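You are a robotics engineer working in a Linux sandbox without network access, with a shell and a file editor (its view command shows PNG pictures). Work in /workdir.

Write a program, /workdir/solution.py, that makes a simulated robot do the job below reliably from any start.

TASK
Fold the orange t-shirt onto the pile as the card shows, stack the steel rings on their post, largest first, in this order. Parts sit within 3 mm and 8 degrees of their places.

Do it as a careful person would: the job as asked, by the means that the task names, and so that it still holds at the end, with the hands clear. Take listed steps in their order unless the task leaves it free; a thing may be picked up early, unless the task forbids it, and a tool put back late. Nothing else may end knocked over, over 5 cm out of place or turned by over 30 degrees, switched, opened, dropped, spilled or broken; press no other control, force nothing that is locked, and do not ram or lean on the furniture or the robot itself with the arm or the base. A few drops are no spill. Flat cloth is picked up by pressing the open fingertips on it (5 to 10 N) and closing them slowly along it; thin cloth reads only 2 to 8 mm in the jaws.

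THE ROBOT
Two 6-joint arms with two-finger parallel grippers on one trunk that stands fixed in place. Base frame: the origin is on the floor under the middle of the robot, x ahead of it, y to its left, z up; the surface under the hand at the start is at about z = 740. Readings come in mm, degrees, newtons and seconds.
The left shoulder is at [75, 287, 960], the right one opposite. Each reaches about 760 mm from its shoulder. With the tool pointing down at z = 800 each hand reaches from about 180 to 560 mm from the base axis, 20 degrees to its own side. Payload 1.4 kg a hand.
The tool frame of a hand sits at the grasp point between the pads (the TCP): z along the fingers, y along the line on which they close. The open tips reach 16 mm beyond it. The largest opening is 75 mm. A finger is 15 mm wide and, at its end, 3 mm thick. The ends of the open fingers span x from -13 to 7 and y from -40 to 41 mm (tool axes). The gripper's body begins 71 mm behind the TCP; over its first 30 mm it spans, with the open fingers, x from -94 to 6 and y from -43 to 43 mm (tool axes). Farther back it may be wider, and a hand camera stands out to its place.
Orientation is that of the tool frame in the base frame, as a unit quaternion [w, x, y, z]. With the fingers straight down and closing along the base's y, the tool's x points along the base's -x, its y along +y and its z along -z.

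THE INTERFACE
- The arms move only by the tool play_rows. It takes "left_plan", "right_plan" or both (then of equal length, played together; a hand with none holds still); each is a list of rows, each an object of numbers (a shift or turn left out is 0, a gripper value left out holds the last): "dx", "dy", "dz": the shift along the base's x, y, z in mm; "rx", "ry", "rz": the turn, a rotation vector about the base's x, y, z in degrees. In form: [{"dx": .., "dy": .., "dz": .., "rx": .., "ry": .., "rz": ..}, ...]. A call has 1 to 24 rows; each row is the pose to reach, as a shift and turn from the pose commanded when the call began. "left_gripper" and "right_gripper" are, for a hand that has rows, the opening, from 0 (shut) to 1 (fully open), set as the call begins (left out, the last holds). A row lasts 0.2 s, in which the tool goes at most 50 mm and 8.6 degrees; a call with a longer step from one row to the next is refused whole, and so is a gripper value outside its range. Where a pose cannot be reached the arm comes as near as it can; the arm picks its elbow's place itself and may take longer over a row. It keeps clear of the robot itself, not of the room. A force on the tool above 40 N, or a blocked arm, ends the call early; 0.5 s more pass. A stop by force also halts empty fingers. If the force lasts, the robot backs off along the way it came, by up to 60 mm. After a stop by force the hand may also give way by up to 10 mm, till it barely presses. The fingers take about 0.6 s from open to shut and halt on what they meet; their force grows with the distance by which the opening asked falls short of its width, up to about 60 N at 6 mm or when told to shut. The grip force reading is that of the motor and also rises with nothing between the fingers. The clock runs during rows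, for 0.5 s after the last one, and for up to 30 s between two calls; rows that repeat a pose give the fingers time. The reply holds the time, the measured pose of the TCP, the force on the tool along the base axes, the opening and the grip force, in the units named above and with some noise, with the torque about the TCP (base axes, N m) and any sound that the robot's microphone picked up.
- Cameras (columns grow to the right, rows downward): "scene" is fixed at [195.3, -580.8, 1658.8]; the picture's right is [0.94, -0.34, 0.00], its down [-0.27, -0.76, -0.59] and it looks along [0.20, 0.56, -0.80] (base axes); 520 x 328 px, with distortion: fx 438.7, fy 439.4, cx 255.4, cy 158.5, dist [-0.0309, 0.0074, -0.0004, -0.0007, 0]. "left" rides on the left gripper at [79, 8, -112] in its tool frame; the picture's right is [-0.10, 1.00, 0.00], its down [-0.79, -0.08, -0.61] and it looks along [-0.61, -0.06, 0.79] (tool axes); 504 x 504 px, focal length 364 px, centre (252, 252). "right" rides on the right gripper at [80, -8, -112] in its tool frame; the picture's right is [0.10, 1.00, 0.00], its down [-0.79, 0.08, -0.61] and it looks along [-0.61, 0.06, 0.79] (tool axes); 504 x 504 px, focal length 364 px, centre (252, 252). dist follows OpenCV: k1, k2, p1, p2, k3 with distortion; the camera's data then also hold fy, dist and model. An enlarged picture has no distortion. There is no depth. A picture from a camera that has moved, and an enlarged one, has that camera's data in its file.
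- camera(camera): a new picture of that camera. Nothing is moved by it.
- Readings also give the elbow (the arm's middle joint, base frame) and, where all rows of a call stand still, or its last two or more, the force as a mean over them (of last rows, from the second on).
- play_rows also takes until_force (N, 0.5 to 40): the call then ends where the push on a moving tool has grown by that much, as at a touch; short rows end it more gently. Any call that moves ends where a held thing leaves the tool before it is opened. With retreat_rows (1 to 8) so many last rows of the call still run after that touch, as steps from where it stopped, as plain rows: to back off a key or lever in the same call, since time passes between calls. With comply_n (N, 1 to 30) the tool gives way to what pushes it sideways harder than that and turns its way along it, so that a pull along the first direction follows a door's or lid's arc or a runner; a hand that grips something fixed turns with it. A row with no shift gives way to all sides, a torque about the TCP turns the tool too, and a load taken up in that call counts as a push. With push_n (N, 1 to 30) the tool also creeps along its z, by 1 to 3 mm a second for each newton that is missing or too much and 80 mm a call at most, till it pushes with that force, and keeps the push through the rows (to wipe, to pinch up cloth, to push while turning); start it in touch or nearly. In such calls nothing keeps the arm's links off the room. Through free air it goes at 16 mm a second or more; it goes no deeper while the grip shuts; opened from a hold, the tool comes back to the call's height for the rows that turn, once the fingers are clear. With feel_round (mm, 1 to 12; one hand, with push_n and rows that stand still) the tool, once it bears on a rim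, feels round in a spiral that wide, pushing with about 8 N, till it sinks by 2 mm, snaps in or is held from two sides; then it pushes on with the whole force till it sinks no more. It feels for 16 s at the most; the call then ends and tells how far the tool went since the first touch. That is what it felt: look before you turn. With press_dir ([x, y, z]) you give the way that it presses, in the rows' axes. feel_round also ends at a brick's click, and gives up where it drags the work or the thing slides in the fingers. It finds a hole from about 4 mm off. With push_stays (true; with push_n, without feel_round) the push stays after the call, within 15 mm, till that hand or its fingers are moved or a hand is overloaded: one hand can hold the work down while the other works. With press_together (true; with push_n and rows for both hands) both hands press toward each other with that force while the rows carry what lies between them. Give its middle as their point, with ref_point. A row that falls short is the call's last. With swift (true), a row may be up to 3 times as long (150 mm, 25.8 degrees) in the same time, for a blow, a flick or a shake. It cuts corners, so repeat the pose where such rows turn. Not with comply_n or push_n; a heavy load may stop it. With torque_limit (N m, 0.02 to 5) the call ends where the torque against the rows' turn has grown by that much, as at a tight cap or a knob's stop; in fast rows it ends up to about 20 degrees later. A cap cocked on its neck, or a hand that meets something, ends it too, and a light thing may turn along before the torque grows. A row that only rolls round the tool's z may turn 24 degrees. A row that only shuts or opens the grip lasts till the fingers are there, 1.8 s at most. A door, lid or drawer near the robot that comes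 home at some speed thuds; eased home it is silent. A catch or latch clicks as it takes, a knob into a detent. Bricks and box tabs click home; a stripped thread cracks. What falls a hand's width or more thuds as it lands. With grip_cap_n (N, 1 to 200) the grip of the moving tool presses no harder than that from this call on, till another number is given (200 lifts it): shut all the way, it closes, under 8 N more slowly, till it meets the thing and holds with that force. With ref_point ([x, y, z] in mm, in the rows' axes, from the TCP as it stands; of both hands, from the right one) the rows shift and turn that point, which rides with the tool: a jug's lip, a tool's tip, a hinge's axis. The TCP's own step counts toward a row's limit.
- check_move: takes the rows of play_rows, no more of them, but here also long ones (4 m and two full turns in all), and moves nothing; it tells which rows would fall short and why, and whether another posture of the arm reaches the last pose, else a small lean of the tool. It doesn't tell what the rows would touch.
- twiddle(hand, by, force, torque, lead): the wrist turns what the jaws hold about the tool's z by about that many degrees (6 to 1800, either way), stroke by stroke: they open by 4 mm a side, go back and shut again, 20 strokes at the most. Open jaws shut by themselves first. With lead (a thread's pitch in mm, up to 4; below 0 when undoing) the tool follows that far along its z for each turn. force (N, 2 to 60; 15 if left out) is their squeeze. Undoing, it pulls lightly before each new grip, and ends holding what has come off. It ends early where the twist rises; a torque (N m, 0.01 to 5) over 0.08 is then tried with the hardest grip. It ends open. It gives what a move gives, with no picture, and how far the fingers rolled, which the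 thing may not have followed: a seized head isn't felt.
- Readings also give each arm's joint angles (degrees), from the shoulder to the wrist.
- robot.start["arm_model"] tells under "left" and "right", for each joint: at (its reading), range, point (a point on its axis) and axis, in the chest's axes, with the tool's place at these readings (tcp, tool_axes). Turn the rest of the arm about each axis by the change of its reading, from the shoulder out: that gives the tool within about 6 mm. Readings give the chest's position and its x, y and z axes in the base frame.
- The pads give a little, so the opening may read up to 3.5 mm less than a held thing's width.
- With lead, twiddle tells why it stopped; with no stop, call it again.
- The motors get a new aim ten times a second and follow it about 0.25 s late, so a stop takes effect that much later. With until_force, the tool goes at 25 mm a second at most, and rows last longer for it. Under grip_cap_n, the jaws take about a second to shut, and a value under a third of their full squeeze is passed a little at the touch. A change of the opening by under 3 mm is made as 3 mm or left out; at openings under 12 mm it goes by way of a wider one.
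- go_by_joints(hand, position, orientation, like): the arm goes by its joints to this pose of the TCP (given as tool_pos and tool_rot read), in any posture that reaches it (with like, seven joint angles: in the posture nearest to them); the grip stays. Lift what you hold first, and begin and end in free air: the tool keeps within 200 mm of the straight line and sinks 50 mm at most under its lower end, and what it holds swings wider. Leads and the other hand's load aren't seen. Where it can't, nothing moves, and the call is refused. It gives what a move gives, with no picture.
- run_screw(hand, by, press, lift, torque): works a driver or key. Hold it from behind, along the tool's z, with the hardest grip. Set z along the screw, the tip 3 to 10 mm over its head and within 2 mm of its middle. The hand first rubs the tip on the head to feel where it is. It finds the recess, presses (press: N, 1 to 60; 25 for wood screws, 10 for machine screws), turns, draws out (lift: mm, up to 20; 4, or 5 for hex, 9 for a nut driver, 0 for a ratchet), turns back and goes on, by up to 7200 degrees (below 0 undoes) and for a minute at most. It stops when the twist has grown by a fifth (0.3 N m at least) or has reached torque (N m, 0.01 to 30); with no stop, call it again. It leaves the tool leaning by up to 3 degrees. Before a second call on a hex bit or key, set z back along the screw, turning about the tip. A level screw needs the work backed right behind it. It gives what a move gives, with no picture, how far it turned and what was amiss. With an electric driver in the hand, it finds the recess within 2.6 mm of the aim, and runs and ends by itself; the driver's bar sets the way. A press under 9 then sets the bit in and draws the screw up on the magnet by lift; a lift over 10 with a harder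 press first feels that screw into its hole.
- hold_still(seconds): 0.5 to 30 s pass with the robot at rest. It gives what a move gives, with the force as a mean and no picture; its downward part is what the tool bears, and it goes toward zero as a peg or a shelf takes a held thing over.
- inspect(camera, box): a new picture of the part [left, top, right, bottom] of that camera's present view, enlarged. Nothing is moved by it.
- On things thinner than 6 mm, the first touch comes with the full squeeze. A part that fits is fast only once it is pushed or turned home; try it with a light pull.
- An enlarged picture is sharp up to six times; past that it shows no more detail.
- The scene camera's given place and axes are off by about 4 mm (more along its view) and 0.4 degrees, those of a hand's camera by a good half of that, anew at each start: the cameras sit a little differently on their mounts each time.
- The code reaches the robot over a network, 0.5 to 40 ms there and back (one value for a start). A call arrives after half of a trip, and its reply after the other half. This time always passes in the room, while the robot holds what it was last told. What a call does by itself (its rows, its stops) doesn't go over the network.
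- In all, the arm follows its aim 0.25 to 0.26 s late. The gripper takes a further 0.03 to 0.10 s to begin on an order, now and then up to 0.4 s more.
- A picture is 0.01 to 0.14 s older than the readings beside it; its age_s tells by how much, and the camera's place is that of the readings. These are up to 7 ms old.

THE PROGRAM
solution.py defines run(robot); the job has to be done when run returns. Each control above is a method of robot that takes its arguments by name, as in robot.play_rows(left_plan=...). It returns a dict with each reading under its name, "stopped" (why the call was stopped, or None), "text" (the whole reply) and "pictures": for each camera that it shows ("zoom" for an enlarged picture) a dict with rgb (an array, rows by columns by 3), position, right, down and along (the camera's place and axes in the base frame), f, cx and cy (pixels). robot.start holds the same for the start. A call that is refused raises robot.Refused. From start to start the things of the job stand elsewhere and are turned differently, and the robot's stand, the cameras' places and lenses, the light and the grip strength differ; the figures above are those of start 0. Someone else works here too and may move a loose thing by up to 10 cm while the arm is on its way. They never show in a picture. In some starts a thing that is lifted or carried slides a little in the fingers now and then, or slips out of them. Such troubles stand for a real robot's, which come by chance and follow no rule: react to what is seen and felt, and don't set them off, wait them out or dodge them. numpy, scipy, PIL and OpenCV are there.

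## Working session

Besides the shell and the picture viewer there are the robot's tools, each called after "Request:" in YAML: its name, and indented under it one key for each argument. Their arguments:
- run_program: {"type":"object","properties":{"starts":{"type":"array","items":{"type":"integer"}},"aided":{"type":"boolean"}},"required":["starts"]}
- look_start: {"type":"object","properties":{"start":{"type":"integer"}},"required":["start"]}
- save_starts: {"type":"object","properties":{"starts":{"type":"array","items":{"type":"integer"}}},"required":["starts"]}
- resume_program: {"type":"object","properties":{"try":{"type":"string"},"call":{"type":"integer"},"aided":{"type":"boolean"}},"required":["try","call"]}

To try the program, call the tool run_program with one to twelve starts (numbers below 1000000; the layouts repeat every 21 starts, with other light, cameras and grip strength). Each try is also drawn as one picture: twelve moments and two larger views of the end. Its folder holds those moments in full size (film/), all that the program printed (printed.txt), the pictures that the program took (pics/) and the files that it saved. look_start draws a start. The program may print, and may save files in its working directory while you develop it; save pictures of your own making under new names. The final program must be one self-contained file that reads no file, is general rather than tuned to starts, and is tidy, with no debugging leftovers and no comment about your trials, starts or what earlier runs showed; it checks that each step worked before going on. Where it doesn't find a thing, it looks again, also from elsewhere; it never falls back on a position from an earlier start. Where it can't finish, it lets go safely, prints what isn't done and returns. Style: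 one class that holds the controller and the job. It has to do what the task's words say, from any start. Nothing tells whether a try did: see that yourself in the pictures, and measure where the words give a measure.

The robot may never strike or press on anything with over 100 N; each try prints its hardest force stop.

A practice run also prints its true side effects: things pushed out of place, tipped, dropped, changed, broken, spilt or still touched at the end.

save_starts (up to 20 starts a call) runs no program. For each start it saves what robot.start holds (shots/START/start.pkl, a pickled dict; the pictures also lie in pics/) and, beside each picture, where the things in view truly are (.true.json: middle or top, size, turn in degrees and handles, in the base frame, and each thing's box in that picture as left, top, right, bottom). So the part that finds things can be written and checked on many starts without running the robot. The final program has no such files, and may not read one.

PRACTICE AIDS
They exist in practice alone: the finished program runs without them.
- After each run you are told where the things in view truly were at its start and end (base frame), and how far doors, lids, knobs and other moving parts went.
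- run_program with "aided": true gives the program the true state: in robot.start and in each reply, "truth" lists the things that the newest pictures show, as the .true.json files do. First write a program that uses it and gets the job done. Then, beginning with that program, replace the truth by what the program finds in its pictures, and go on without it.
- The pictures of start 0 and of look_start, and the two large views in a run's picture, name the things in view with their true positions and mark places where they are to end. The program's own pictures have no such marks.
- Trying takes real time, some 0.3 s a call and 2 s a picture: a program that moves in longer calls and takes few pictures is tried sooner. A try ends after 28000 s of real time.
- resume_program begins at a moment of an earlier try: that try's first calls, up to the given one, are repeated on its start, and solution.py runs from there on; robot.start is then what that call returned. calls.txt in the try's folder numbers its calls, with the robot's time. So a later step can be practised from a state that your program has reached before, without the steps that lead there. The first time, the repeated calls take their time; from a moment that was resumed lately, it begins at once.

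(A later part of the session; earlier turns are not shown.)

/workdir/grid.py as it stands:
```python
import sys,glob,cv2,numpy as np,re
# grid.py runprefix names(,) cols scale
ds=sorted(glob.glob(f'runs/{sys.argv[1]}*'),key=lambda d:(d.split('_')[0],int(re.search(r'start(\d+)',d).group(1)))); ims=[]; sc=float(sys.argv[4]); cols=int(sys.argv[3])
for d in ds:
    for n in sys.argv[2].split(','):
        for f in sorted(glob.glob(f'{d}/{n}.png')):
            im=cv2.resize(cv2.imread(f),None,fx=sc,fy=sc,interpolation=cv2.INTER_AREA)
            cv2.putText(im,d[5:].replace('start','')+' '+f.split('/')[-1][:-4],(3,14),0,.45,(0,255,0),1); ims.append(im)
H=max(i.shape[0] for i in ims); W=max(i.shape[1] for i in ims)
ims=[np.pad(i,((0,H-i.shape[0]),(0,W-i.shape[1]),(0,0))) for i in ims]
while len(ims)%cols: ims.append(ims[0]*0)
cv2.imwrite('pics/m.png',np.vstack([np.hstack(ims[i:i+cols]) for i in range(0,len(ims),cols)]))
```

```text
start 1394: the program ran to its end; ended at 198 s after 133 calls; force stops 0; side effects: none; picture: runs/027_start1394/film.png
truly, at the start (base frame, mm): orange t-shirt middle [410.0, 299.0, 742.0], its own corners (two of the hem, then the upper outer ends) [[194.0, 112.0, 742.0], [165.0, 444.0, 742.0], [502.0, 560.0, 743.0], [546.0, 57.0, 743.0]], the middle of its top edge [612.0, 316.0, 742.0], 100% lying open; large ballast ring middle [578.0, -138.0, 746.0], turned 79.0 degrees; medium ballast ring middle [623.0, 83.0, 746.0], turned -89.0 degrees; small ballast ring middle [494.0, -263.0, 746.0], turned -98.0 degrees; tiny ballast ring middle [567.0, -254.0, 746.0], turned -172.0 degrees; probe box middle [230.0, -360.0, 755.0], turned -87.0 degrees; brown carton left bottom flap middle [250.0, -560.0, 748.0], turned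 to 0.0 degrees (shut 90.0, open 0.0); gauge block box middle [320.0, -360.0, 754.0], turned -94.0 degrees; brown carton left wall middle [335.0, -560.0, 748.0], turned to 2.0 degrees (shut 90.0, open 0.0); brown carton front bottom flap middle [246.0, -595.0, 742.0], turned to 0.0 degrees (shut 90.0, open 0.0); brown carton middle [335.0, -595.0, 742.0], turned -90.0 degrees; load cell box middle [410.0, -360.0, 760.0], turned -85.0 degrees; brown carton left top flap middle [420.0, -560.0, 748.0], turned to 0.0 degrees (shut 90.0, open 0.0); brown carton front top flap middle [424.0, -595.0, 742.0], turned to 0.0 degrees (shut 90.0, open 0.0); address label middle [560.0, -380.0, 815.0], turned -90.0 degrees; folded orange t-shirt middle [297.0, -151.0, 771.0], turned -90.0 degrees
truly, at the end (base frame, mm): orange t-shirt middle [294.0, -150.0, 798.0], its own corners (two of the hem, then the upper outer ends) [[376.0, -87.0, 783.0], [373.0, -196.0, 793.0], [335.0, -144.0, 786.0], [360.0, -163.0, 795.0]], the middle of its top edge [387.0, -168.0, 784.0], 25% lying open; large ballast ring middle [578.0, -138.0, 746.0], turned 79.0 degrees; medium ballast ring middle [623.0, 83.0, 746.0], turned -89.0 degrees; small ballast ring middle [494.0, -263.0, 746.0], turned -98.0 degrees; tiny ballast ring middle [567.0, -254.0, 746.0], turned -172.0 degrees; probe box middle [230.0, -360.0, 755.0], turned -87.0 degrees; gauge block box middle [320.0, -360.0, 754.0], turned -94.0 degrees; load cell box middle [410.0, -360.0, 760.0], turned -85.0 degrees; folded orange t-shirt middle [302.0, -155.0, 771.0], turned -92.0 degrees; folded orange t-shirt middle [312.0, -153.0, 750.0], turned -94.0 degrees; brown carton left bottom flap middle [250.0, -560.0, 748.0], turned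 to 0.0 degrees (shut 90.0, open 0.0); brown carton left wall middle [335.0, -560.0, 748.0], turned to 2.0 degrees (shut 90.0, open 0.0); address label middle [560.0, -380.0, 815.0], turned -90.0 degrees; brown carton front bottom flap middle [246.0, -595.0, 742.0], turned to 0.0 degrees (shut 90.0, open 0.0); brown carton left top flap middle [420.0, -560.0, 748.0], turned to 0.0 degrees (shut 90.0, open 0.0); brown carton middle [335.0, -595.0, 742.0], turned -90.0 degrees
truly, parts that move: brown carton left bottom flap turns from 90 (shut) to 0 (open) degrees: 0 at the start, 0 to 0 on the way, 0 at the end; brown carton left wall turns from 90 (shut) to 0 (open) degrees: 2 at the start, 2 to 2 on the way, 2 at the end; brown carton front bottom flap turns from 90 (shut) to 0 (open) degrees: 0 at the start, 0 to 0 on the way, 0 at the end; brown carton left top flap turns from 90 (shut) to 0 (open) degrees: 0 at the start, 0 to 0 on the way, 0 at the end; brown carton front top flap turns from 90 (shut) to 0 (open) degrees: 0 at the start, 0 to 0 on the way, 0 at the end; brown carton back bottom flap turns from 90 (shut) to 0 (open) degrees: 0 at the start, 0 to 0 on the way, 0 at the end; brown carton back wall turns from 90 (shut) to 0 (open) degrees: 178 at the start, 178 to 178 on the way, 178 at the end

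start 1418: the program ran to its end; ended at 209 s after 132 calls; force stops 0; side effects: none; picture: runs/027_start1418/film.png
truly, at the start (base frame, mm): orange t-shirt middle [424.0, 228.0, 742.0], its own corners (two of the hem, then the upper outer ends) [[204.0, 46.0, 742.0], [182.0, 378.0, 742.0], [522.0, 487.0, 743.0], [555.0, -17.0, 743.0]], the middle of its top edge [626.0, 241.0, 742.0], 100% lying open; large ballast ring middle [491.0, -247.0, 746.0], turned -111.0 degrees; medium ballast ring middle [591.0, -194.0, 746.0], turned -174.0 degrees; small ballast ring middle [594.0, -305.0, 746.0], turned -123.0 degrees; tiny ballast ring middle [521.0, -316.0, 746.0], turned -101.0 degrees; probe box middle [230.0, -460.0, 755.0], turned -87.0 degrees; gauge block box middle [320.0, -460.0, 754.0], turned -94.0 degrees; brown carton left bottom flap middle [250.0, -660.0, 748.0], turned to 0.0 degrees (shut 90.0, open 0.0); load cell box middle [410.0, -460.0, 760.0], turned -85.0 degrees; brown carton left wall middle [335.0, -660.0, 748.0], turned to 2.0 degrees (shut 90.0, open 0.0); brown carton front bottom flap middle [246.0, -695.0, 742.0], turned to 0.0 degrees (shut 90.0, open 0.0); brown carton middle [335.0, -695.0, 742.0], turned -90.0 degrees; brown carton left top flap middle [420.0, -660.0, 748.0], turned to 0.0 degrees (shut 90.0, open 0.0); folded orange t-shirt middle [293.0, -240.0, 771.0], turned -88.0 degrees; folded orange t-shirt middle [303.0, -235.0, 750.0], turned -90.0 degrees; brown carton front top flap middle [424.0, -695.0, 742.0], turned to 0.0 degrees (shut 90.0, open 0.0)
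truly, at the end (base frame, mm): orange t-shirt middle [269.0, -241.0, 800.0], its own corners (two of the hem, then the upper outer ends) [[347.0, -171.0, 783.0], [344.0, -281.0, 792.0], [318.0, -218.0, 787.0], [317.0, -243.0, 791.0]], the middle of its top edge [382.0, -234.0, 783.0], 25% lying open; large ballast ring middle [491.0, -247.0, 746.0], turned -111.0 degrees; medium ballast ring middle [591.0, -194.0, 746.0], turned -174.0 degrees; small ballast ring middle [594.0, -305.0, 746.0], turned -123.0 degrees; tiny ballast ring middle [521.0, -316.0, 746.0], turned -101.0 degrees; folded orange t-shirt middle [293.0, -240.0, 771.0], turned -88.0 degrees; folded orange t-shirt middle [303.0, -235.0, 750.0], turned -90.0 degrees; probe box middle [230.0, -460.0, 755.0], turned -87.0 degrees; gauge block box middle [320.0, -460.0, 754.0], turned -94.0 degrees; load cell box middle [410.0, -460.0, 760.0], turned -85.0 degrees; address label middle [560.0, -480.0, 815.0], turned -90.0 degrees; brown carton left bottom flap middle [250.0, -660.0, 748.0], turned to 0.0 degrees (shut 90.0, open 0.0); brown carton left wall middle [335.0, -660.0, 748.0], turned to 2.0 degrees (shut 90.0, open 0.0); label feeder middle [586.0, -480.0, 777.0], turned -90.0 degrees; brown carton left top flap middle [420.0, -660.0, 748.0], turned to 0.0 degrees (shut 90.0, open 0.0); brown carton front bottom flap middle [246.0, -695.0, 742.0], turned to 0.0 degrees (shut 90.0, open 0.0)
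truly, parts that move: brown carton left bottom flap turns from 90 (shut) to 0 (open) degrees: 0 at the start, 0 to 0 on the way, 0 at the end; brown carton left wall turns from 90 (shut) to 0 (open) degrees: 2 at the start, 2 to 2 on the way, 2 at the end; brown carton front bottom flap turns from 90 (shut) to 0 (open) degrees: 0 at the start, 0 to 0 on the way, 0 at the end; brown carton left top flap turns from 90 (shut) to 0 (open) degrees: 0 at the start, 0 to 0 on the way, 0 at the end; brown carton front top flap turns from 90 (shut) to 0 (open) degrees: 0 at the start, 0 to 0 on the way, 0 at the end; brown carton back bottom flap turns from 90 (shut) to 0 (open) degrees: 0 at the start, 0 to 0 on the way, 0 at the end

start 1440: the program ran to its end; ended at 203 s after 131 calls; force stops 0; side effects: none; picture: runs/027_start1440/film.png
truly, at the start (base frame, mm): orange t-shirt middle [418.0, 310.0, 742.0], its own corners (two of the hem, then the upper outer ends) [[199.0, 127.0, 742.0], [175.0, 460.0, 742.0], [514.0, 571.0, 743.0], [551.0, 67.0, 743.0]], the middle of its top edge [620.0, 325.0, 742.0], 100% lying open; large ballast ring middle [514.0, -241.0, 746.0], turned -34.0 degrees; medium ballast ring middle [600.0, -14.0, 746.0], turned 71.0 degrees; small ballast ring middle [494.0, -150.0, 746.0], turned 54.0 degrees; tiny ballast ring middle [592.0, -126.0, 746.0], turned 91.0 degrees; probe box middle [230.0, -360.0, 755.0], turned -87.0 degrees; brown carton left bottom flap middle [250.0, -560.0, 748.0], turned to 0.0 degrees (shut 90.0, open 0.0); gauge block box middle [320.0, -360.0, 754.0], turned -94.0 degrees; brown carton left wall middle [335.0, -560.0, 748.0], turned to 2.0 degrees (shut 90.0, open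 0.0); brown carton front bottom flap middle [246.0, -595.0, 742.0], turned to 0.0 degrees (shut 90.0, open 0.0); brown carton middle [335.0, -595.0, 742.0], turned -90.0 degrees; load cell box middle [410.0, -360.0, 760.0], turned -85.0 degrees; brown carton left top flap middle [420.0, -560.0, 748.0], turned to 0.0 degrees (shut 90.0, open 0.0); brown carton front top flap middle [424.0, -595.0, 742.0], turned to 0.0 degrees (shut 90.0, open 0.0); folded orange t-shirt middle [284.0, -126.0, 771.0], turned -90.0 degrees; address label middle [560.0, -380.0, 815.0], turned -90.0 degrees
truly, at the end (base frame, mm): orange t-shirt middle [275.0, -126.0, 798.0], its own corners (two of the hem, then the upper outer ends) [[362.0, -93.0, 783.0], [362.0, -184.0, 786.0], [330.0, -114.0, 795.0], [336.0, -150.0, 794.0]], the middle of its top edge [374.0, -138.0, 783.0], 24% lying open; large ballast ring middle [514.0, -241.0, 746.0], turned -34.0 degrees; medium ballast ring middle [600.0, -14.0, 746.0], turned 71.0 degrees; small ballast ring middle [494.0, -150.0, 746.0], turned 54.0 degrees; tiny ballast ring middle [592.0, -126.0, 746.0], turned 91.0 degrees; probe box middle [230.0, -360.0, 755.0], turned -87.0 degrees; gauge block box middle [320.0, -360.0, 754.0], turned -94.0 degrees; load cell box middle [410.0, -360.0, 760.0], turned -85.0 degrees; folded orange t-shirt middle [284.0, -126.0, 771.0], turned -90.0 degrees; folded orange t-shirt middle [294.0, -123.0, 750.0], turned -92.0 degrees; brown carton left bottom flap middle [250.0, -560.0, 748.0], turned to 0.0 degrees (shut 90.0, open 0.0); brown carton left wall middle [335.0, -560.0, 748.0], turned to 2.0 degrees (shut 90.0, open 0.0); address label middle [560.0, -380.0, 815.0], turned -90.0 degrees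; brown carton front bottom flap middle [246.0, -595.0, 742.0], turned to 0.0 degrees (shut 90.0, open 0.0); brown carton left top flap middle [420.0, -560.0, 748.0], turned to 0.0 degrees (shut 90.0, open 0.0); brown carton middle [335.0, -595.0, 742.0], turned -90.0 degrees
truly, parts that move: brown carton left bottom flap turns from 90 (shut) to 0 (open) degrees: 0 at the start, 0 to 0 on the way, 0 at the end; brown carton left wall turns from 90 (shut) to 0 (open) degrees: 2 at the start, 2 to 2 on the way, 2 at the end; brown carton front bottom flap turns from 90 (shut) to 0 (open) degrees: 0 at the start, 0 to 0 on the way, 0 at the end; brown carton left top flap turns from 90 (shut) to 0 (open) degrees: 0 at the start, 0 to 0 on the way, 0 at the end; brown carton front top flap turns from 90 (shut) to 0 (open) degrees: 0 at the start, 0 to 0 on the way, 0 at the end; brown carton back bottom flap turns from 90 (shut) to 0 (open) degrees: 0 at the start, 0 to 0 on the way, 0 at the end; brown carton back wall turns from 90 (shut) to 0 (open) degrees: 178 at the start, 178 to 178 on the way, 178 at the end; brown carton back top flap turns from 90 (shut) to 0 (open) degrees: 0 at the start, 0 to 0 on the way, 0 at the end

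start 1463: the program ran to its end; ended at 309 s after 229 calls; force stops 0; side effects: none; picture: runs/027_start1463/film.png
truly, at the start (base frame, mm): orange t-shirt middle [409.0, 222.0, 742.0], its own corners (two of the hem, then the upper outer ends) [[189.0, 40.0, 742.0], [167.0, 373.0, 742.0], [507.0, 481.0, 743.0], [540.0, -23.0, 743.0]], the middle of its top edge [611.0, 235.0, 742.0], 100% lying open; large ballast ring middle [552.0, -105.0, 746.0], turned 111.0 degrees; medium ballast ring middle [530.0, -307.0, 746.0], turned 14.0 degrees; small ballast ring middle [604.0, -298.0, 746.0], turned 34.0 degrees; tiny ballast ring middle [606.0, -206.0, 746.0], turned -111.0 degrees; probe box middle [230.0, -410.0, 755.0], turned -87.0 degrees; gauge block box middle [320.0, -410.0, 754.0], turned -94.0 degrees; brown carton left bottom flap middle [250.0, -610.0, 748.0], turned to 0.0 degrees (shut 90.0, open 0.0); brown carton left wall middle [335.0, -610.0, 748.0], turned to 2.0 degrees (shut 90.0, open 0.0); brown carton front bottom flap middle [246.0, -645.0, 742.0], turned to 0.0 degrees (shut 90.0, open 0.0); load cell box middle [410.0, -410.0, 760.0], turned -85.0 degrees; brown carton middle [335.0, -645.0, 742.0], turned -90.0 degrees; brown carton left top flap middle [420.0, -610.0, 748.0], turned to 0.0 degrees (shut 90.0, open 0.0); folded orange t-shirt middle [290.0, -202.0, 771.0], turned -89.0 degrees; folded orange t-shirt middle [300.0, -198.0, 750.0], turned -92.0 degrees; brown carton front top flap middle [424.0, -645.0, 742.0], turned to 0.0 degrees (shut 90.0, open 0.0)
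truly, at the end (base frame, mm): orange t-shirt middle [338.0, -129.0, 780.0], its own corners (two of the hem, then the upper outer ends) [[188.0, -168.0, 792.0], [218.0, -295.0, 800.0], [410.0, -103.0, 741.0], [339.0, -50.0, 755.0]], the middle of its top edge [274.0, -17.0, 742.0], 38% lying open; large ballast ring middle [552.0, -105.0, 746.0], turned 111.0 degrees; medium ballast ring middle [530.0, -307.0, 746.0], turned 14.0 degrees; small ballast ring middle [604.0, -298.0, 746.0], turned 34.0 degrees; tiny ballast ring middle [606.0, -206.0, 746.0], turned -111.0 degrees; probe box middle [230.0, -410.0, 755.0], turned -87.0 degrees; gauge block box middle [320.0, -410.0, 754.0], turned -94.0 degrees; folded orange t-shirt middle [290.0, -202.0, 771.0], turned -89.0 degrees; folded orange t-shirt middle [300.0, -198.0, 750.0], turned -92.0 degrees; load cell box middle [410.0, -410.0, 760.0], turned -85.0 degrees; address label middle [560.0, -430.0, 815.0], turned -90.0 degrees; brown carton left bottom flap middle [250.0, -610.0, 748.0], turned to 0.0 degrees (shut 90.0, open 0.0); brown carton left wall middle [335.0, -610.0, 748.0], turned to 2.0 degrees (shut 90.0, open 0.0); brown carton left top flap middle [420.0, -610.0, 748.0], turned to 0.0 degrees (shut 90.0, open 0.0); label feeder middle [586.0, -430.0, 777.0], turned -90.0 degrees; brown carton front bottom flap middle [246.0, -645.0, 742.0], turned to 0.0 degrees (shut 90.0, open 0.0)
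truly, parts that move: brown carton left bottom flap turns from 90 (shut) to 0 (open) degrees: 0 at the start, 0 to 0 on the way, 0 at the end; brown carton left wall turns from 90 (shut) to 0 (open) degrees: 2 at the start, 2 to 2 on the way, 2 at the end; brown carton front bottom flap turns from 90 (shut) to 0 (open) degrees: 0 at the start, 0 to 0 on the way, 0 at the end; brown carton left top flap turns from 90 (shut) to 0 (open) degrees: 0 at the start, 0 to 0 on the way, 0 at the end; brown carton front top flap turns from 90 (shut) to 0 (open) degrees: 0 at the start, 0 to 0 on the way, 0 at the end; brown carton back bottom flap turns from 90 (shut) to 0 (open) degrees: 0 at the start, 0 to 0 on the way, 0 at the end

start 1488: the program ran to its end; ended at 213 s after 136 calls; force stops 0; side effects: none; picture: runs/027_start1488/film.png
truly, at the start (base frame, mm): orange t-shirt middle [429.0, 319.0, 742.0], its own corners (two of the hem, then the upper outer ends) [[205.0, 143.0, 742.0], [190.0, 476.0, 742.0], [533.0, 577.0, 743.0], [555.0, 72.0, 743.0]], the middle of its top edge [632.0, 328.0, 742.0], 100% lying open; large ballast ring middle [500.0, -172.0, 746.0], turned -149.0 degrees; medium ballast ring middle [581.0, -50.0, 746.0], turned 150.0 degrees; small ballast ring middle [587.0, -274.0, 746.0], turned 142.0 degrees; tiny ballast ring middle [490.0, 4.0, 746.0], turned -142.0 degrees; folded orange t-shirt middle [295.0, -117.0, 771.0], turned -96.0 degrees; folded orange t-shirt middle [305.0, -120.0, 750.0], turned -99.0 degrees; gauge block box middle [320.0, -360.0, 754.0], turned -94.0 degrees; probe box middle [230.0, -360.0, 755.0], turned -87.0 degrees; load cell box middle [410.0, -360.0, 760.0], turned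 -85.0 degrees; address label middle [560.0, -380.0, 815.0], turned -90.0 degrees; label feeder middle [586.0, -380.0, 777.0], turned -90.0 degrees
truly, at the end (base frame, mm): orange t-shirt middle [294.0, -115.0, 797.0], its own corners (two of the hem, then the upper outer ends) [[401.0, -43.0, 782.0], [325.0, -181.0, 791.0], [347.0, -100.0, 787.0], [341.0, -147.0, 796.0]], the middle of its top edge [419.0, -110.0, 771.0], 28% lying open; large ballast ring middle [500.0, -172.0, 746.0], turned -149.0 degrees; medium ballast ring middle [581.0, -50.0, 746.0], turned 150.0 degrees; small ballast ring middle [587.0, -274.0, 746.0], turned 142.0 degrees; tiny ballast ring middle [490.0, 4.0, 746.0], turned -142.0 degrees; probe box middle [230.0, -360.0, 755.0], turned -87.0 degrees; gauge block box middle [320.0, -360.0, 754.0], turned -94.0 degrees; load cell box middle [410.0, -360.0, 760.0], turned -85.0 degrees; folded orange t-shirt middle [295.0, -117.0, 771.0], turned -96.0 degrees; folded orange t-shirt middle [305.0, -120.0, 750.0], turned -99.0 degrees; brown carton left bottom flap middle [250.0, -560.0, 748.0], turned to 0.0 degrees (shut 90.0, open 0.0); brown carton left wall middle [335.0, -560.0, 748.0], turned to 2.0 degrees (shut 90.0, open 0.0); address label middle [560.0, -380.0, 815.0], turned -90.0 degrees; brown carton front bottom flap middle [246.0, -595.0, 742.0], turned to 0.0 degrees (shut 90.0, open 0.0); brown carton left top flap middle [420.0, -560.0, 748.0], turned to 0.0 degrees (shut 90.0, open 0.0); brown carton middle [335.0, -595.0, 742.0], turned -90.0 degrees
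truly, parts that move: brown carton left bottom flap turns from 90 (shut) to 0 (open) degrees: 0 at the start, 0 to 0 on the way, 0 at the end; brown carton left wall turns from 90 (shut) to 0 (open) degrees: 2 at the start, 2 to 2 on the way, 2 at the end; brown carton left top flap turns from 90 (shut) to 0 (open) degrees: 0 at the start, 0 to 0 on the way, 0 at the end; brown carton front bottom flap turns from 90 (shut) to 0 (open) degrees: 0 at the start, 0 to 0 on the way, 0 at the end; brown carton back bottom flap turns from 90 (shut) to 0 (open) degrees: 0 at the start, 0 to 0 on the way, 0 at the end; brown carton front top flap turns from 90 (shut) to 0 (open) degrees: 0 at the start, 0 to 0 on the way, 0 at the end; brown carton back wall turns from 90 (shut) to 0 (open) degrees: 178 at the start, 178 to 178 on the way, 178 at the end

start 1510: the program ran to its end; ended at 226 s after 144 calls; force stops 0; side effects: none; picture: runs/027_start1510/film.png
truly, at the start (base frame, mm): orange t-shirt middle [415.0, 208.0, 742.0], its own corners (two of the hem, then the upper outer ends) [[191.0, 32.0, 742.0], [177.0, 365.0, 742.0], [519.0, 465.0, 743.0], [540.0, -39.0, 743.0]], the middle of its top edge [618.0, 217.0, 742.0], 100% lying open; large ballast ring middle [540.0, -295.0, 746.0], turned -19.0 degrees; medium ballast ring middle [658.0, -5.0, 746.0], turned -61.0 degrees; small ballast ring middle [620.0, -196.0, 746.0], turned 16.0 degrees; tiny ballast ring middle [490.0, -411.0, 746.0], turned -135.0 degrees; probe box middle [230.0, -460.0, 755.0], turned -87.0 degrees; gauge block box middle [320.0, -460.0, 754.0], turned -94.0 degrees; brown carton left bottom flap middle [250.0, -660.0, 748.0], turned to 0.0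 degrees (shut 90.0, open 0.0); load cell box middle [410.0, -460.0, 760.0], turned -85.0 degrees; brown carton left wall middle [335.0, -660.0, 748.0], turned to 2.0 degrees (shut 90.0, open 0.0); brown carton front bottom flap middle [246.0, -695.0, 742.0], turned to 0.0 degrees (shut 90.0, open 0.0); brown carton middle [335.0, -695.0, 742.0], turned -90.0 degrees; folded orange t-shirt middle [305.0, -255.0, 771.0], turned -84.0 degrees; brown carton left top flap middle [420.0, -660.0, 748.0], turned to 0.0 degrees (shut 90.0, open 0.0); folded orange t-shirt middle [317.0, -246.0, 750.0], turned -86.0 degrees; brown carton front top flap middle [424.0, -695.0, 742.0], turned to 0.0 degrees (shut 90.0, open 0.0)
truly, at the end (base frame, mm): orange t-shirt middle [273.0, -250.0, 798.0], its own corners (two of the hem, then the upper outer ends) [[349.0, -178.0, 793.0], [353.0, -294.0, 789.0], [343.0, -234.0, 788.0], [320.0, -261.0, 800.0]], the middle of its top edge [391.0, -224.0, 783.0], 28% lying open; large ballast ring middle [540.0, -295.0, 746.0], turned -19.0 degrees; medium ballast ring middle [658.0, -5.0, 746.0], turned -61.0 degrees; small ballast ring middle [620.0, -196.0, 746.0], turned 16.0 degrees; tiny ballast ring middle [490.0, -411.0, 746.0], turned -135.0 degrees; folded orange t-shirt middle [305.0, -255.0, 771.0], turned -84.0 degrees; folded orange t-shirt middle [317.0, -246.0, 750.0], turned -86.0 degrees; probe box middle [230.0, -460.0, 755.0], turned -87.0 degrees; gauge block box middle [320.0, -460.0, 754.0], turned -94.0 degrees; load cell box middle [410.0, -460.0, 760.0], turned -85.0 degrees; address label middle [560.0, -480.0, 815.0], turned -90.0 degrees; brown carton left bottom flap middle [250.0, -660.0, 748.0], turned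 to 0.0 degrees (shut 90.0, open 0.0); brown carton left wall middle [335.0, -660.0, 748.0], turned to 2.0 degrees (shut 90.0, open 0.0); label feeder middle [586.0, -480.0, 777.0], turned -90.0 degrees; brown carton left top flap middle [420.0, -660.0, 748.0], turned to 0.0 degrees (shut 90.0, open 0.0); brown carton middle [335.0, -695.0, 742.0], turned -90.0 degrees
truly, parts that move: brown carton left bottom flap turns from 90 (shut) to 0 (open) degrees: 0 at the start, 0 to 0 on the way, 0 at the end; brown carton left wall turns from 90 (shut) to 0 (open) degrees: 2 at the start, 2 to 2 on the way, 2 at the end; brown carton front bottom flap turns from 90 (shut) to 0 (open) degrees: 0 at the start, 0 to 0 on the way, 0 at the end; brown carton left top flap turns from 90 (shut) to 0 (open) degrees: 0 at the start, 0 to 0 on the way, 0 at the end; brown carton front top flap turns from 90 (shut) to 0 (open) degrees: 0 at the start, 0 to 0 on the way, 0 at the end
```

```bash
cd /workdir; python3 grid.py 027 res 4 1.1
```

```text
(no output)
```

View /workdir/pics/m.png

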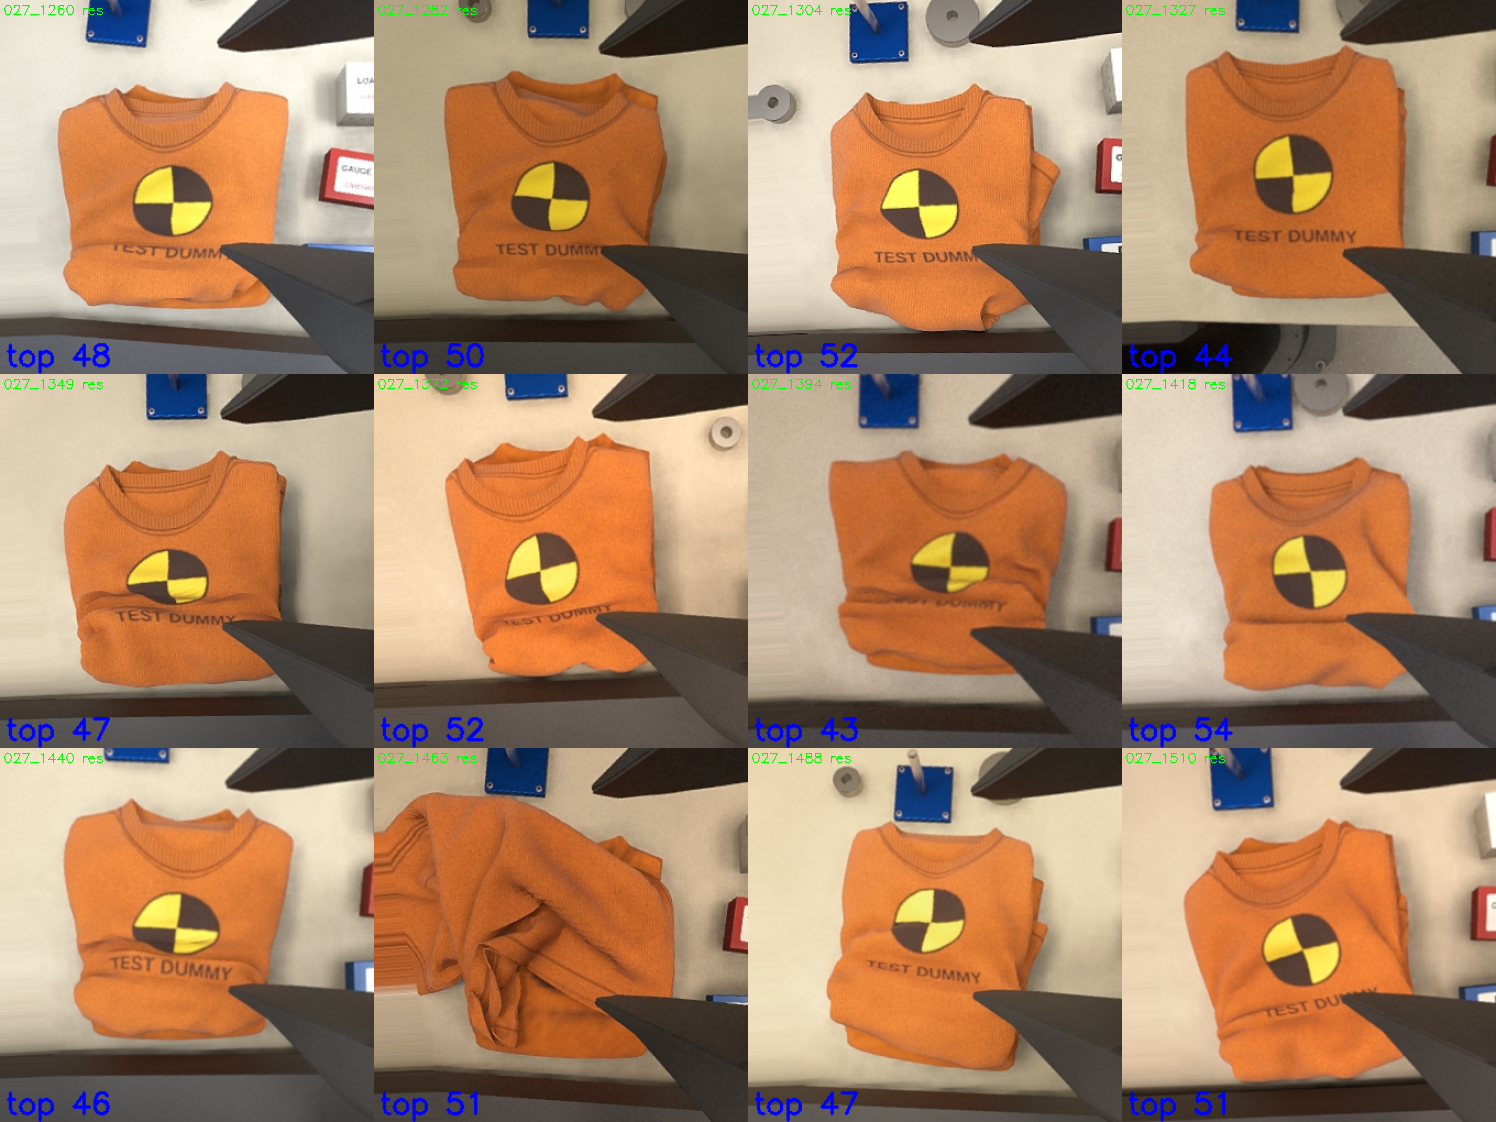

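```bash
cd /workdir && python3 grid.py 027 t0,t2,t3,side 8 0.46; for s in 1260 1282 1304 1327 1349 1372 1394 1418 1440 1488 1510; do echo == $s; sed -n '/CHECK turn/,$p' runs/027*start${s}*/log.txt | grep -E "turn \(|held|laid t|RESULT|NOTE|STOP" | cut -c1-230; done
```

```text
== 1260
  turn (array([407. , 234.9,   3.9]), np.float64(211.26620861321337), np.float64(93.17985063677895))
  held [[-31.0, -48.0], [68.0, -76.0], [0.0, 7.0]] [[-192, 77, 14], [-202, -68, 20], [-105, 37, 16], [-131, -14, 11], [-193, 6, 2]] top 51.0
  [139] laid t=201.7 rt=2135 | [ 223.  -108.9  810.1] e[ 8.5 -4.6  8.1] z[-0.1 -0.6] Fz2.1 o5.0 | [ 224.6 -251.6  802.4] e[2.2 1.4 0.4] z[-0.2  0.5] Fz1.3 o2.8
RESULT rect [[-105, 72], [-77, -71], [89, -94], [73, 117]] own [[89, 80, 46], [74, -56, 56], [49, 26, 57], [39, -2, 54], [84, 13, 43]] top 90.0
== 1282
  turn (array([450.9, 207.3,   0.5]), np.float64(221.8470698495263), np.float64(93.75223465807208))
  held [[-47.0, -67.0], [63.0, -61.0], [4.0, 10.0]] [[-202, 27, 20], [-165, -90, 22], [-123, 26, 21], [-143, -14, 12], [-204, 3, 2]] top 55.0
  [130] laid t=210.0 rt=2247 | [239.3 -29.  815.4] e[ 7.1 -1.9  1.4] z[-0.  -0.5] Fz2.3 o7.6 | [ 235.4 -153.8  814.7] e[5.4 1.  0.7] z[-0.   0.5] Fz2.4 o4.4
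RESULT rect [[-112, -59], [65, -88], [80, 100], [-101, 90]] own [[80, 62, 58], [52, -72, 51], [49, -25, 60], [35, -18, 70], [76, 0, 45]] top 92.0
== 1304
  turn (array([453.2, 215.9,   0.4]), np.float64(229.62753043789394), np.float64(95.79796062487691))
  held [[-40.0, -47.0], [60.0, -77.0], [7.0, 5.0]] [[-196, 41, 8], [-166, -87, 32], [-146, 11, 18], [-131, 6, 8], [-204, 3, 2]] top 54.0
  [129] laid t=208.4 rt=2188 | [ 230.  -107.3  813. ] e[ 11.6 -11.6  11. ] z[-0.  -0.6] Fz4.3 o7.8 | [ 235.3 -235.5  803.4] e[7.  1.8 1.4] z[-0.1  0.5] Fz0.9 o4.3
RESULT rect [[-91, 91], [-90, -72], [85, -82], [84, 113]] own [[75, 68, 51], [47, -63, 43], [31, -2, 47], [48, 27, 52], [97, 18, 43]] top 94.0
== 1327
  turn (array([404.9, 218.4,  -6.5]), np.float64(213.0064554589415), np.float64(92.90330923102532))
  held [[-36.0, -38.0], [66.0, -68.0], [4.0, 10.0]] [[-196, 47, 18], [-174, -83, 25], [-128, 26, 15], [-125, 1, 13], [-199, 11, 2]] top 42.0
  [118] laid t=174.0 rt=1860 | [ 272.  -171.2  818.4] e[ 5.  -0.1  4.4] z[ 0.2 -0.7] Fz2.3 o6.8 | [ 277.8 -307.   815.2] e[3.6 1.3 1.2] z[0.2 0.5] Fz1.7 o5.4
RESULT rect [[-79, 97], [-91, -80], [108, -72], [96, 108]] own [[103, 67, 49], [67, -45, 46], [43, 30, 50], [42, -1, 60], [109, 18, 43]] top 86.0
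== 1349
  turn (array([422.4, 218.7,   5.8]), np.float64(221.56252376348607), np.float64(95.11082123253988))
STOP 105 stopped in row 1 (left hand): the held thing left the tool; the commanded pose is now the measured one
  held [[-59.0, -49.0], [70.0, -83.0], [3.0, 2.0]] [[-210, 78, 15], [-189, -81, 23], [-125, 44, 11], [-118, -50, 5], [-203, 0, 2]] top 50.0
  [119] laid t=184.2 rt=1982 | [229.6 -26.2 806.8] e[ 8.1 -4.7  4.8] z[-0.  -0.5] Fz3.9 o7.0 | [ 230.  -178.1  801.6] e[ 3.   0.7 -0.4] z[-0.1  0.5] Fz1.3 o6.7
RESULT rect [[-89, 88], [-96, -80], [73, -95], [67, 114]] own [[76, 105, 31], [86, -57, 46], [18, 43, 47], [31, -25, 53], [89, 16, 43]] top 89.0
== 1372
  turn (array([442.8, 224.6,   4.1]), np.float64(223.68365572904193), np.float64(89.29152678966928))
  held [[-65.0, -79.0], [55.0, -59.0], [3.0, 9.0]] [[-215, 4, 4], [-155, -105, 29], [-139, 45, 10], [-169, 15, 10], [-223, 19, 2]] top 57.0
  [128] laid t=192.6 rt=1991 | [226.8 -53.1 815.9] e[ 3.7 -3.7  1.9] z[-0.1 -0.5] Fz1.2 o6.7 | [ 230.  -165.9  812.7] e[ 2.8  1.  -1.3] z[-0.1  0.5] Fz0.0 o4.6
RESULT rect [[-102, 74], [-97, -80], [81, -82], [71, 105]] own [[72, 37, 43], [46, -69, 47], [22, 45, 53], [45, 17, 57], [85, 29, 44]] top 94.0
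== 1394
  turn (array([407. , 231.1,   4.6]), np.float64(224.03706039742707), np.float64(97.25354481726855))
  held [[-35.0, -44.0], [80.0, -55.0], [1.0, 9.0]] [[-188, 70, 24], [-178, -77, 22], [-115, 36, 21], [-133, -11, 6], [-199, -3, 2]] top 53.0
  [120] laid t=177.8 rt=1866 | [231.1 -88.5 808.9] e[10.1 -7.   6.9] z[-0.1 -0.6] Fz4.0 o5.3 | [ 227.9 -219.7  801.9] e[ 6.9  0.8 -0.1] z[-0.1  0.5] Fz0.9 o4.9
RESULT rect [[-77, -80], [79, -112], [89, 102], [-76, 81]] own [[79, 64, 43], [76, -45, 53], [38, 7, 46], [63, -12, 55], [90, -17, 44]] top 85.0
== 1418
  turn (array([428.5, 226.4,  -3. ]), np.float64(224.89502062540384), np.float64(94.09391601158954))
  held [[-46.0, -55.0], [67.0, -64.0], [4.0, 10.0]] [[-193, 60, 24], [-174, -76, 21], [-130, 45, 10], [-126, 18, 12], [-209, 0, 2]] top 60.0
  [119] laid t=186.1 rt=2081 | [ 234.  -177.3  819.1] e[ 5.7 -2.5  5.1] z[ 0.  -0.7] Fz1.6 o7.0 | [ 235.8 -309.7  813.6] e[ 2.9 -0.2 -0.4] z[-0.   0.5] Fz1.5 o5.6
RESULT rect [[-95, 81], [-97, -82], [72, -91], [84, 93]] own [[56, 67, 43], [49, -42, 52], [25, 21, 47], [23, -3, 51], [89, 2, 43]] top 96.0
== 1440
  turn (array([408.2, 211.9,  -3.3]), np.float64(228.54107706371502), np.float64(88.95338313320981))
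  held [[-49.0, -57.0], [62.0, -42.0], [5.0, 12.0]] [[-179, 50, 22], [-175, -82, 30], [-133, 25, 15], [-153, -7, 14], [-207, -7, 2]] top 56.0
  [119] laid t=183.0 rt=2012 | [233.6 -80.7 810.7] e[13.9 -9.   8.7] z[-0.1 -0.5] Fz4.0 o7.4 | [ 225.9 -177.4  803.6] e[6.2 3.  1.6] z[-0.1  0.5] Fz1.1 o7.0
RESULT rect [[-87, -78], [78, -108], [88, 88], [-85, 77]] own [[78, 33, 43], [78, -58, 46], [46, 12, 55], [52, -24, 54], [90, -12, 43]] top 88.0
== 1488
  turn (array([418.5, 202.4,  -9.5]), np.float64(230.4727068568099), np.float64(92.28160879937133))
  held [[-54.0, -45.0], [76.0, -68.0], [2.0, 2.0]] [[-204, 68, 17], [-163, -61, 20], [-159, 35, 11], [-125, -50, 10], [-214, 13, 2]] top 50.0
  [124] laid t=192.2 rt=2020 | [245.5 -44.9 809.2] e[ 7.7 -8.4  7.2] z[-0.1 -0.5] Fz2.9 o7.4 | [ 230.3 -180.4  804.2] e[7.9 3.4 2.2] z[0.  0.5] Fz1.9 o7.8
RESULT rect [[-80, 82], [-95, -74], [122, -71], [105, 106]] own [[97, 84, 42], [36, -60, 51], [49, 22, 47], [48, -25, 56], [122, 19, 31]] top 89.0
== 1510
  turn (array([449.7, 209.2,  -0.5]), np.float64(231.39891242403706), np.float64(96.89113308538148))
  held [[-53.0, -44.0], [71.0, -77.0], [6.0, 7.0]] [[-197, 62, 16], [-177, -79, 23], [-144, 48, 6], [-105, 6, 8], [-213, 1, 2]] top 49.0
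  [131] laid t=204.3 rt=2064 | [ 235.9 -188.1  817.6] e[ 4.2 -2.1  3.6] z[ 0.1 -0.7] Fz2.3 o7.8 | [ 251.4 -338.   814.5] e[ 3.7 -0.3  0.5] z[-0.   0.3] Fz1.9 o4.2
RESULT rect [[-114, 84], [-106, -85], [85, -80], [60, 118]] own [[51, 71, 53], [43, -43, 49], [39, 16, 48], [14, -7, 60], [88, 21, 43]] top 93.0
```

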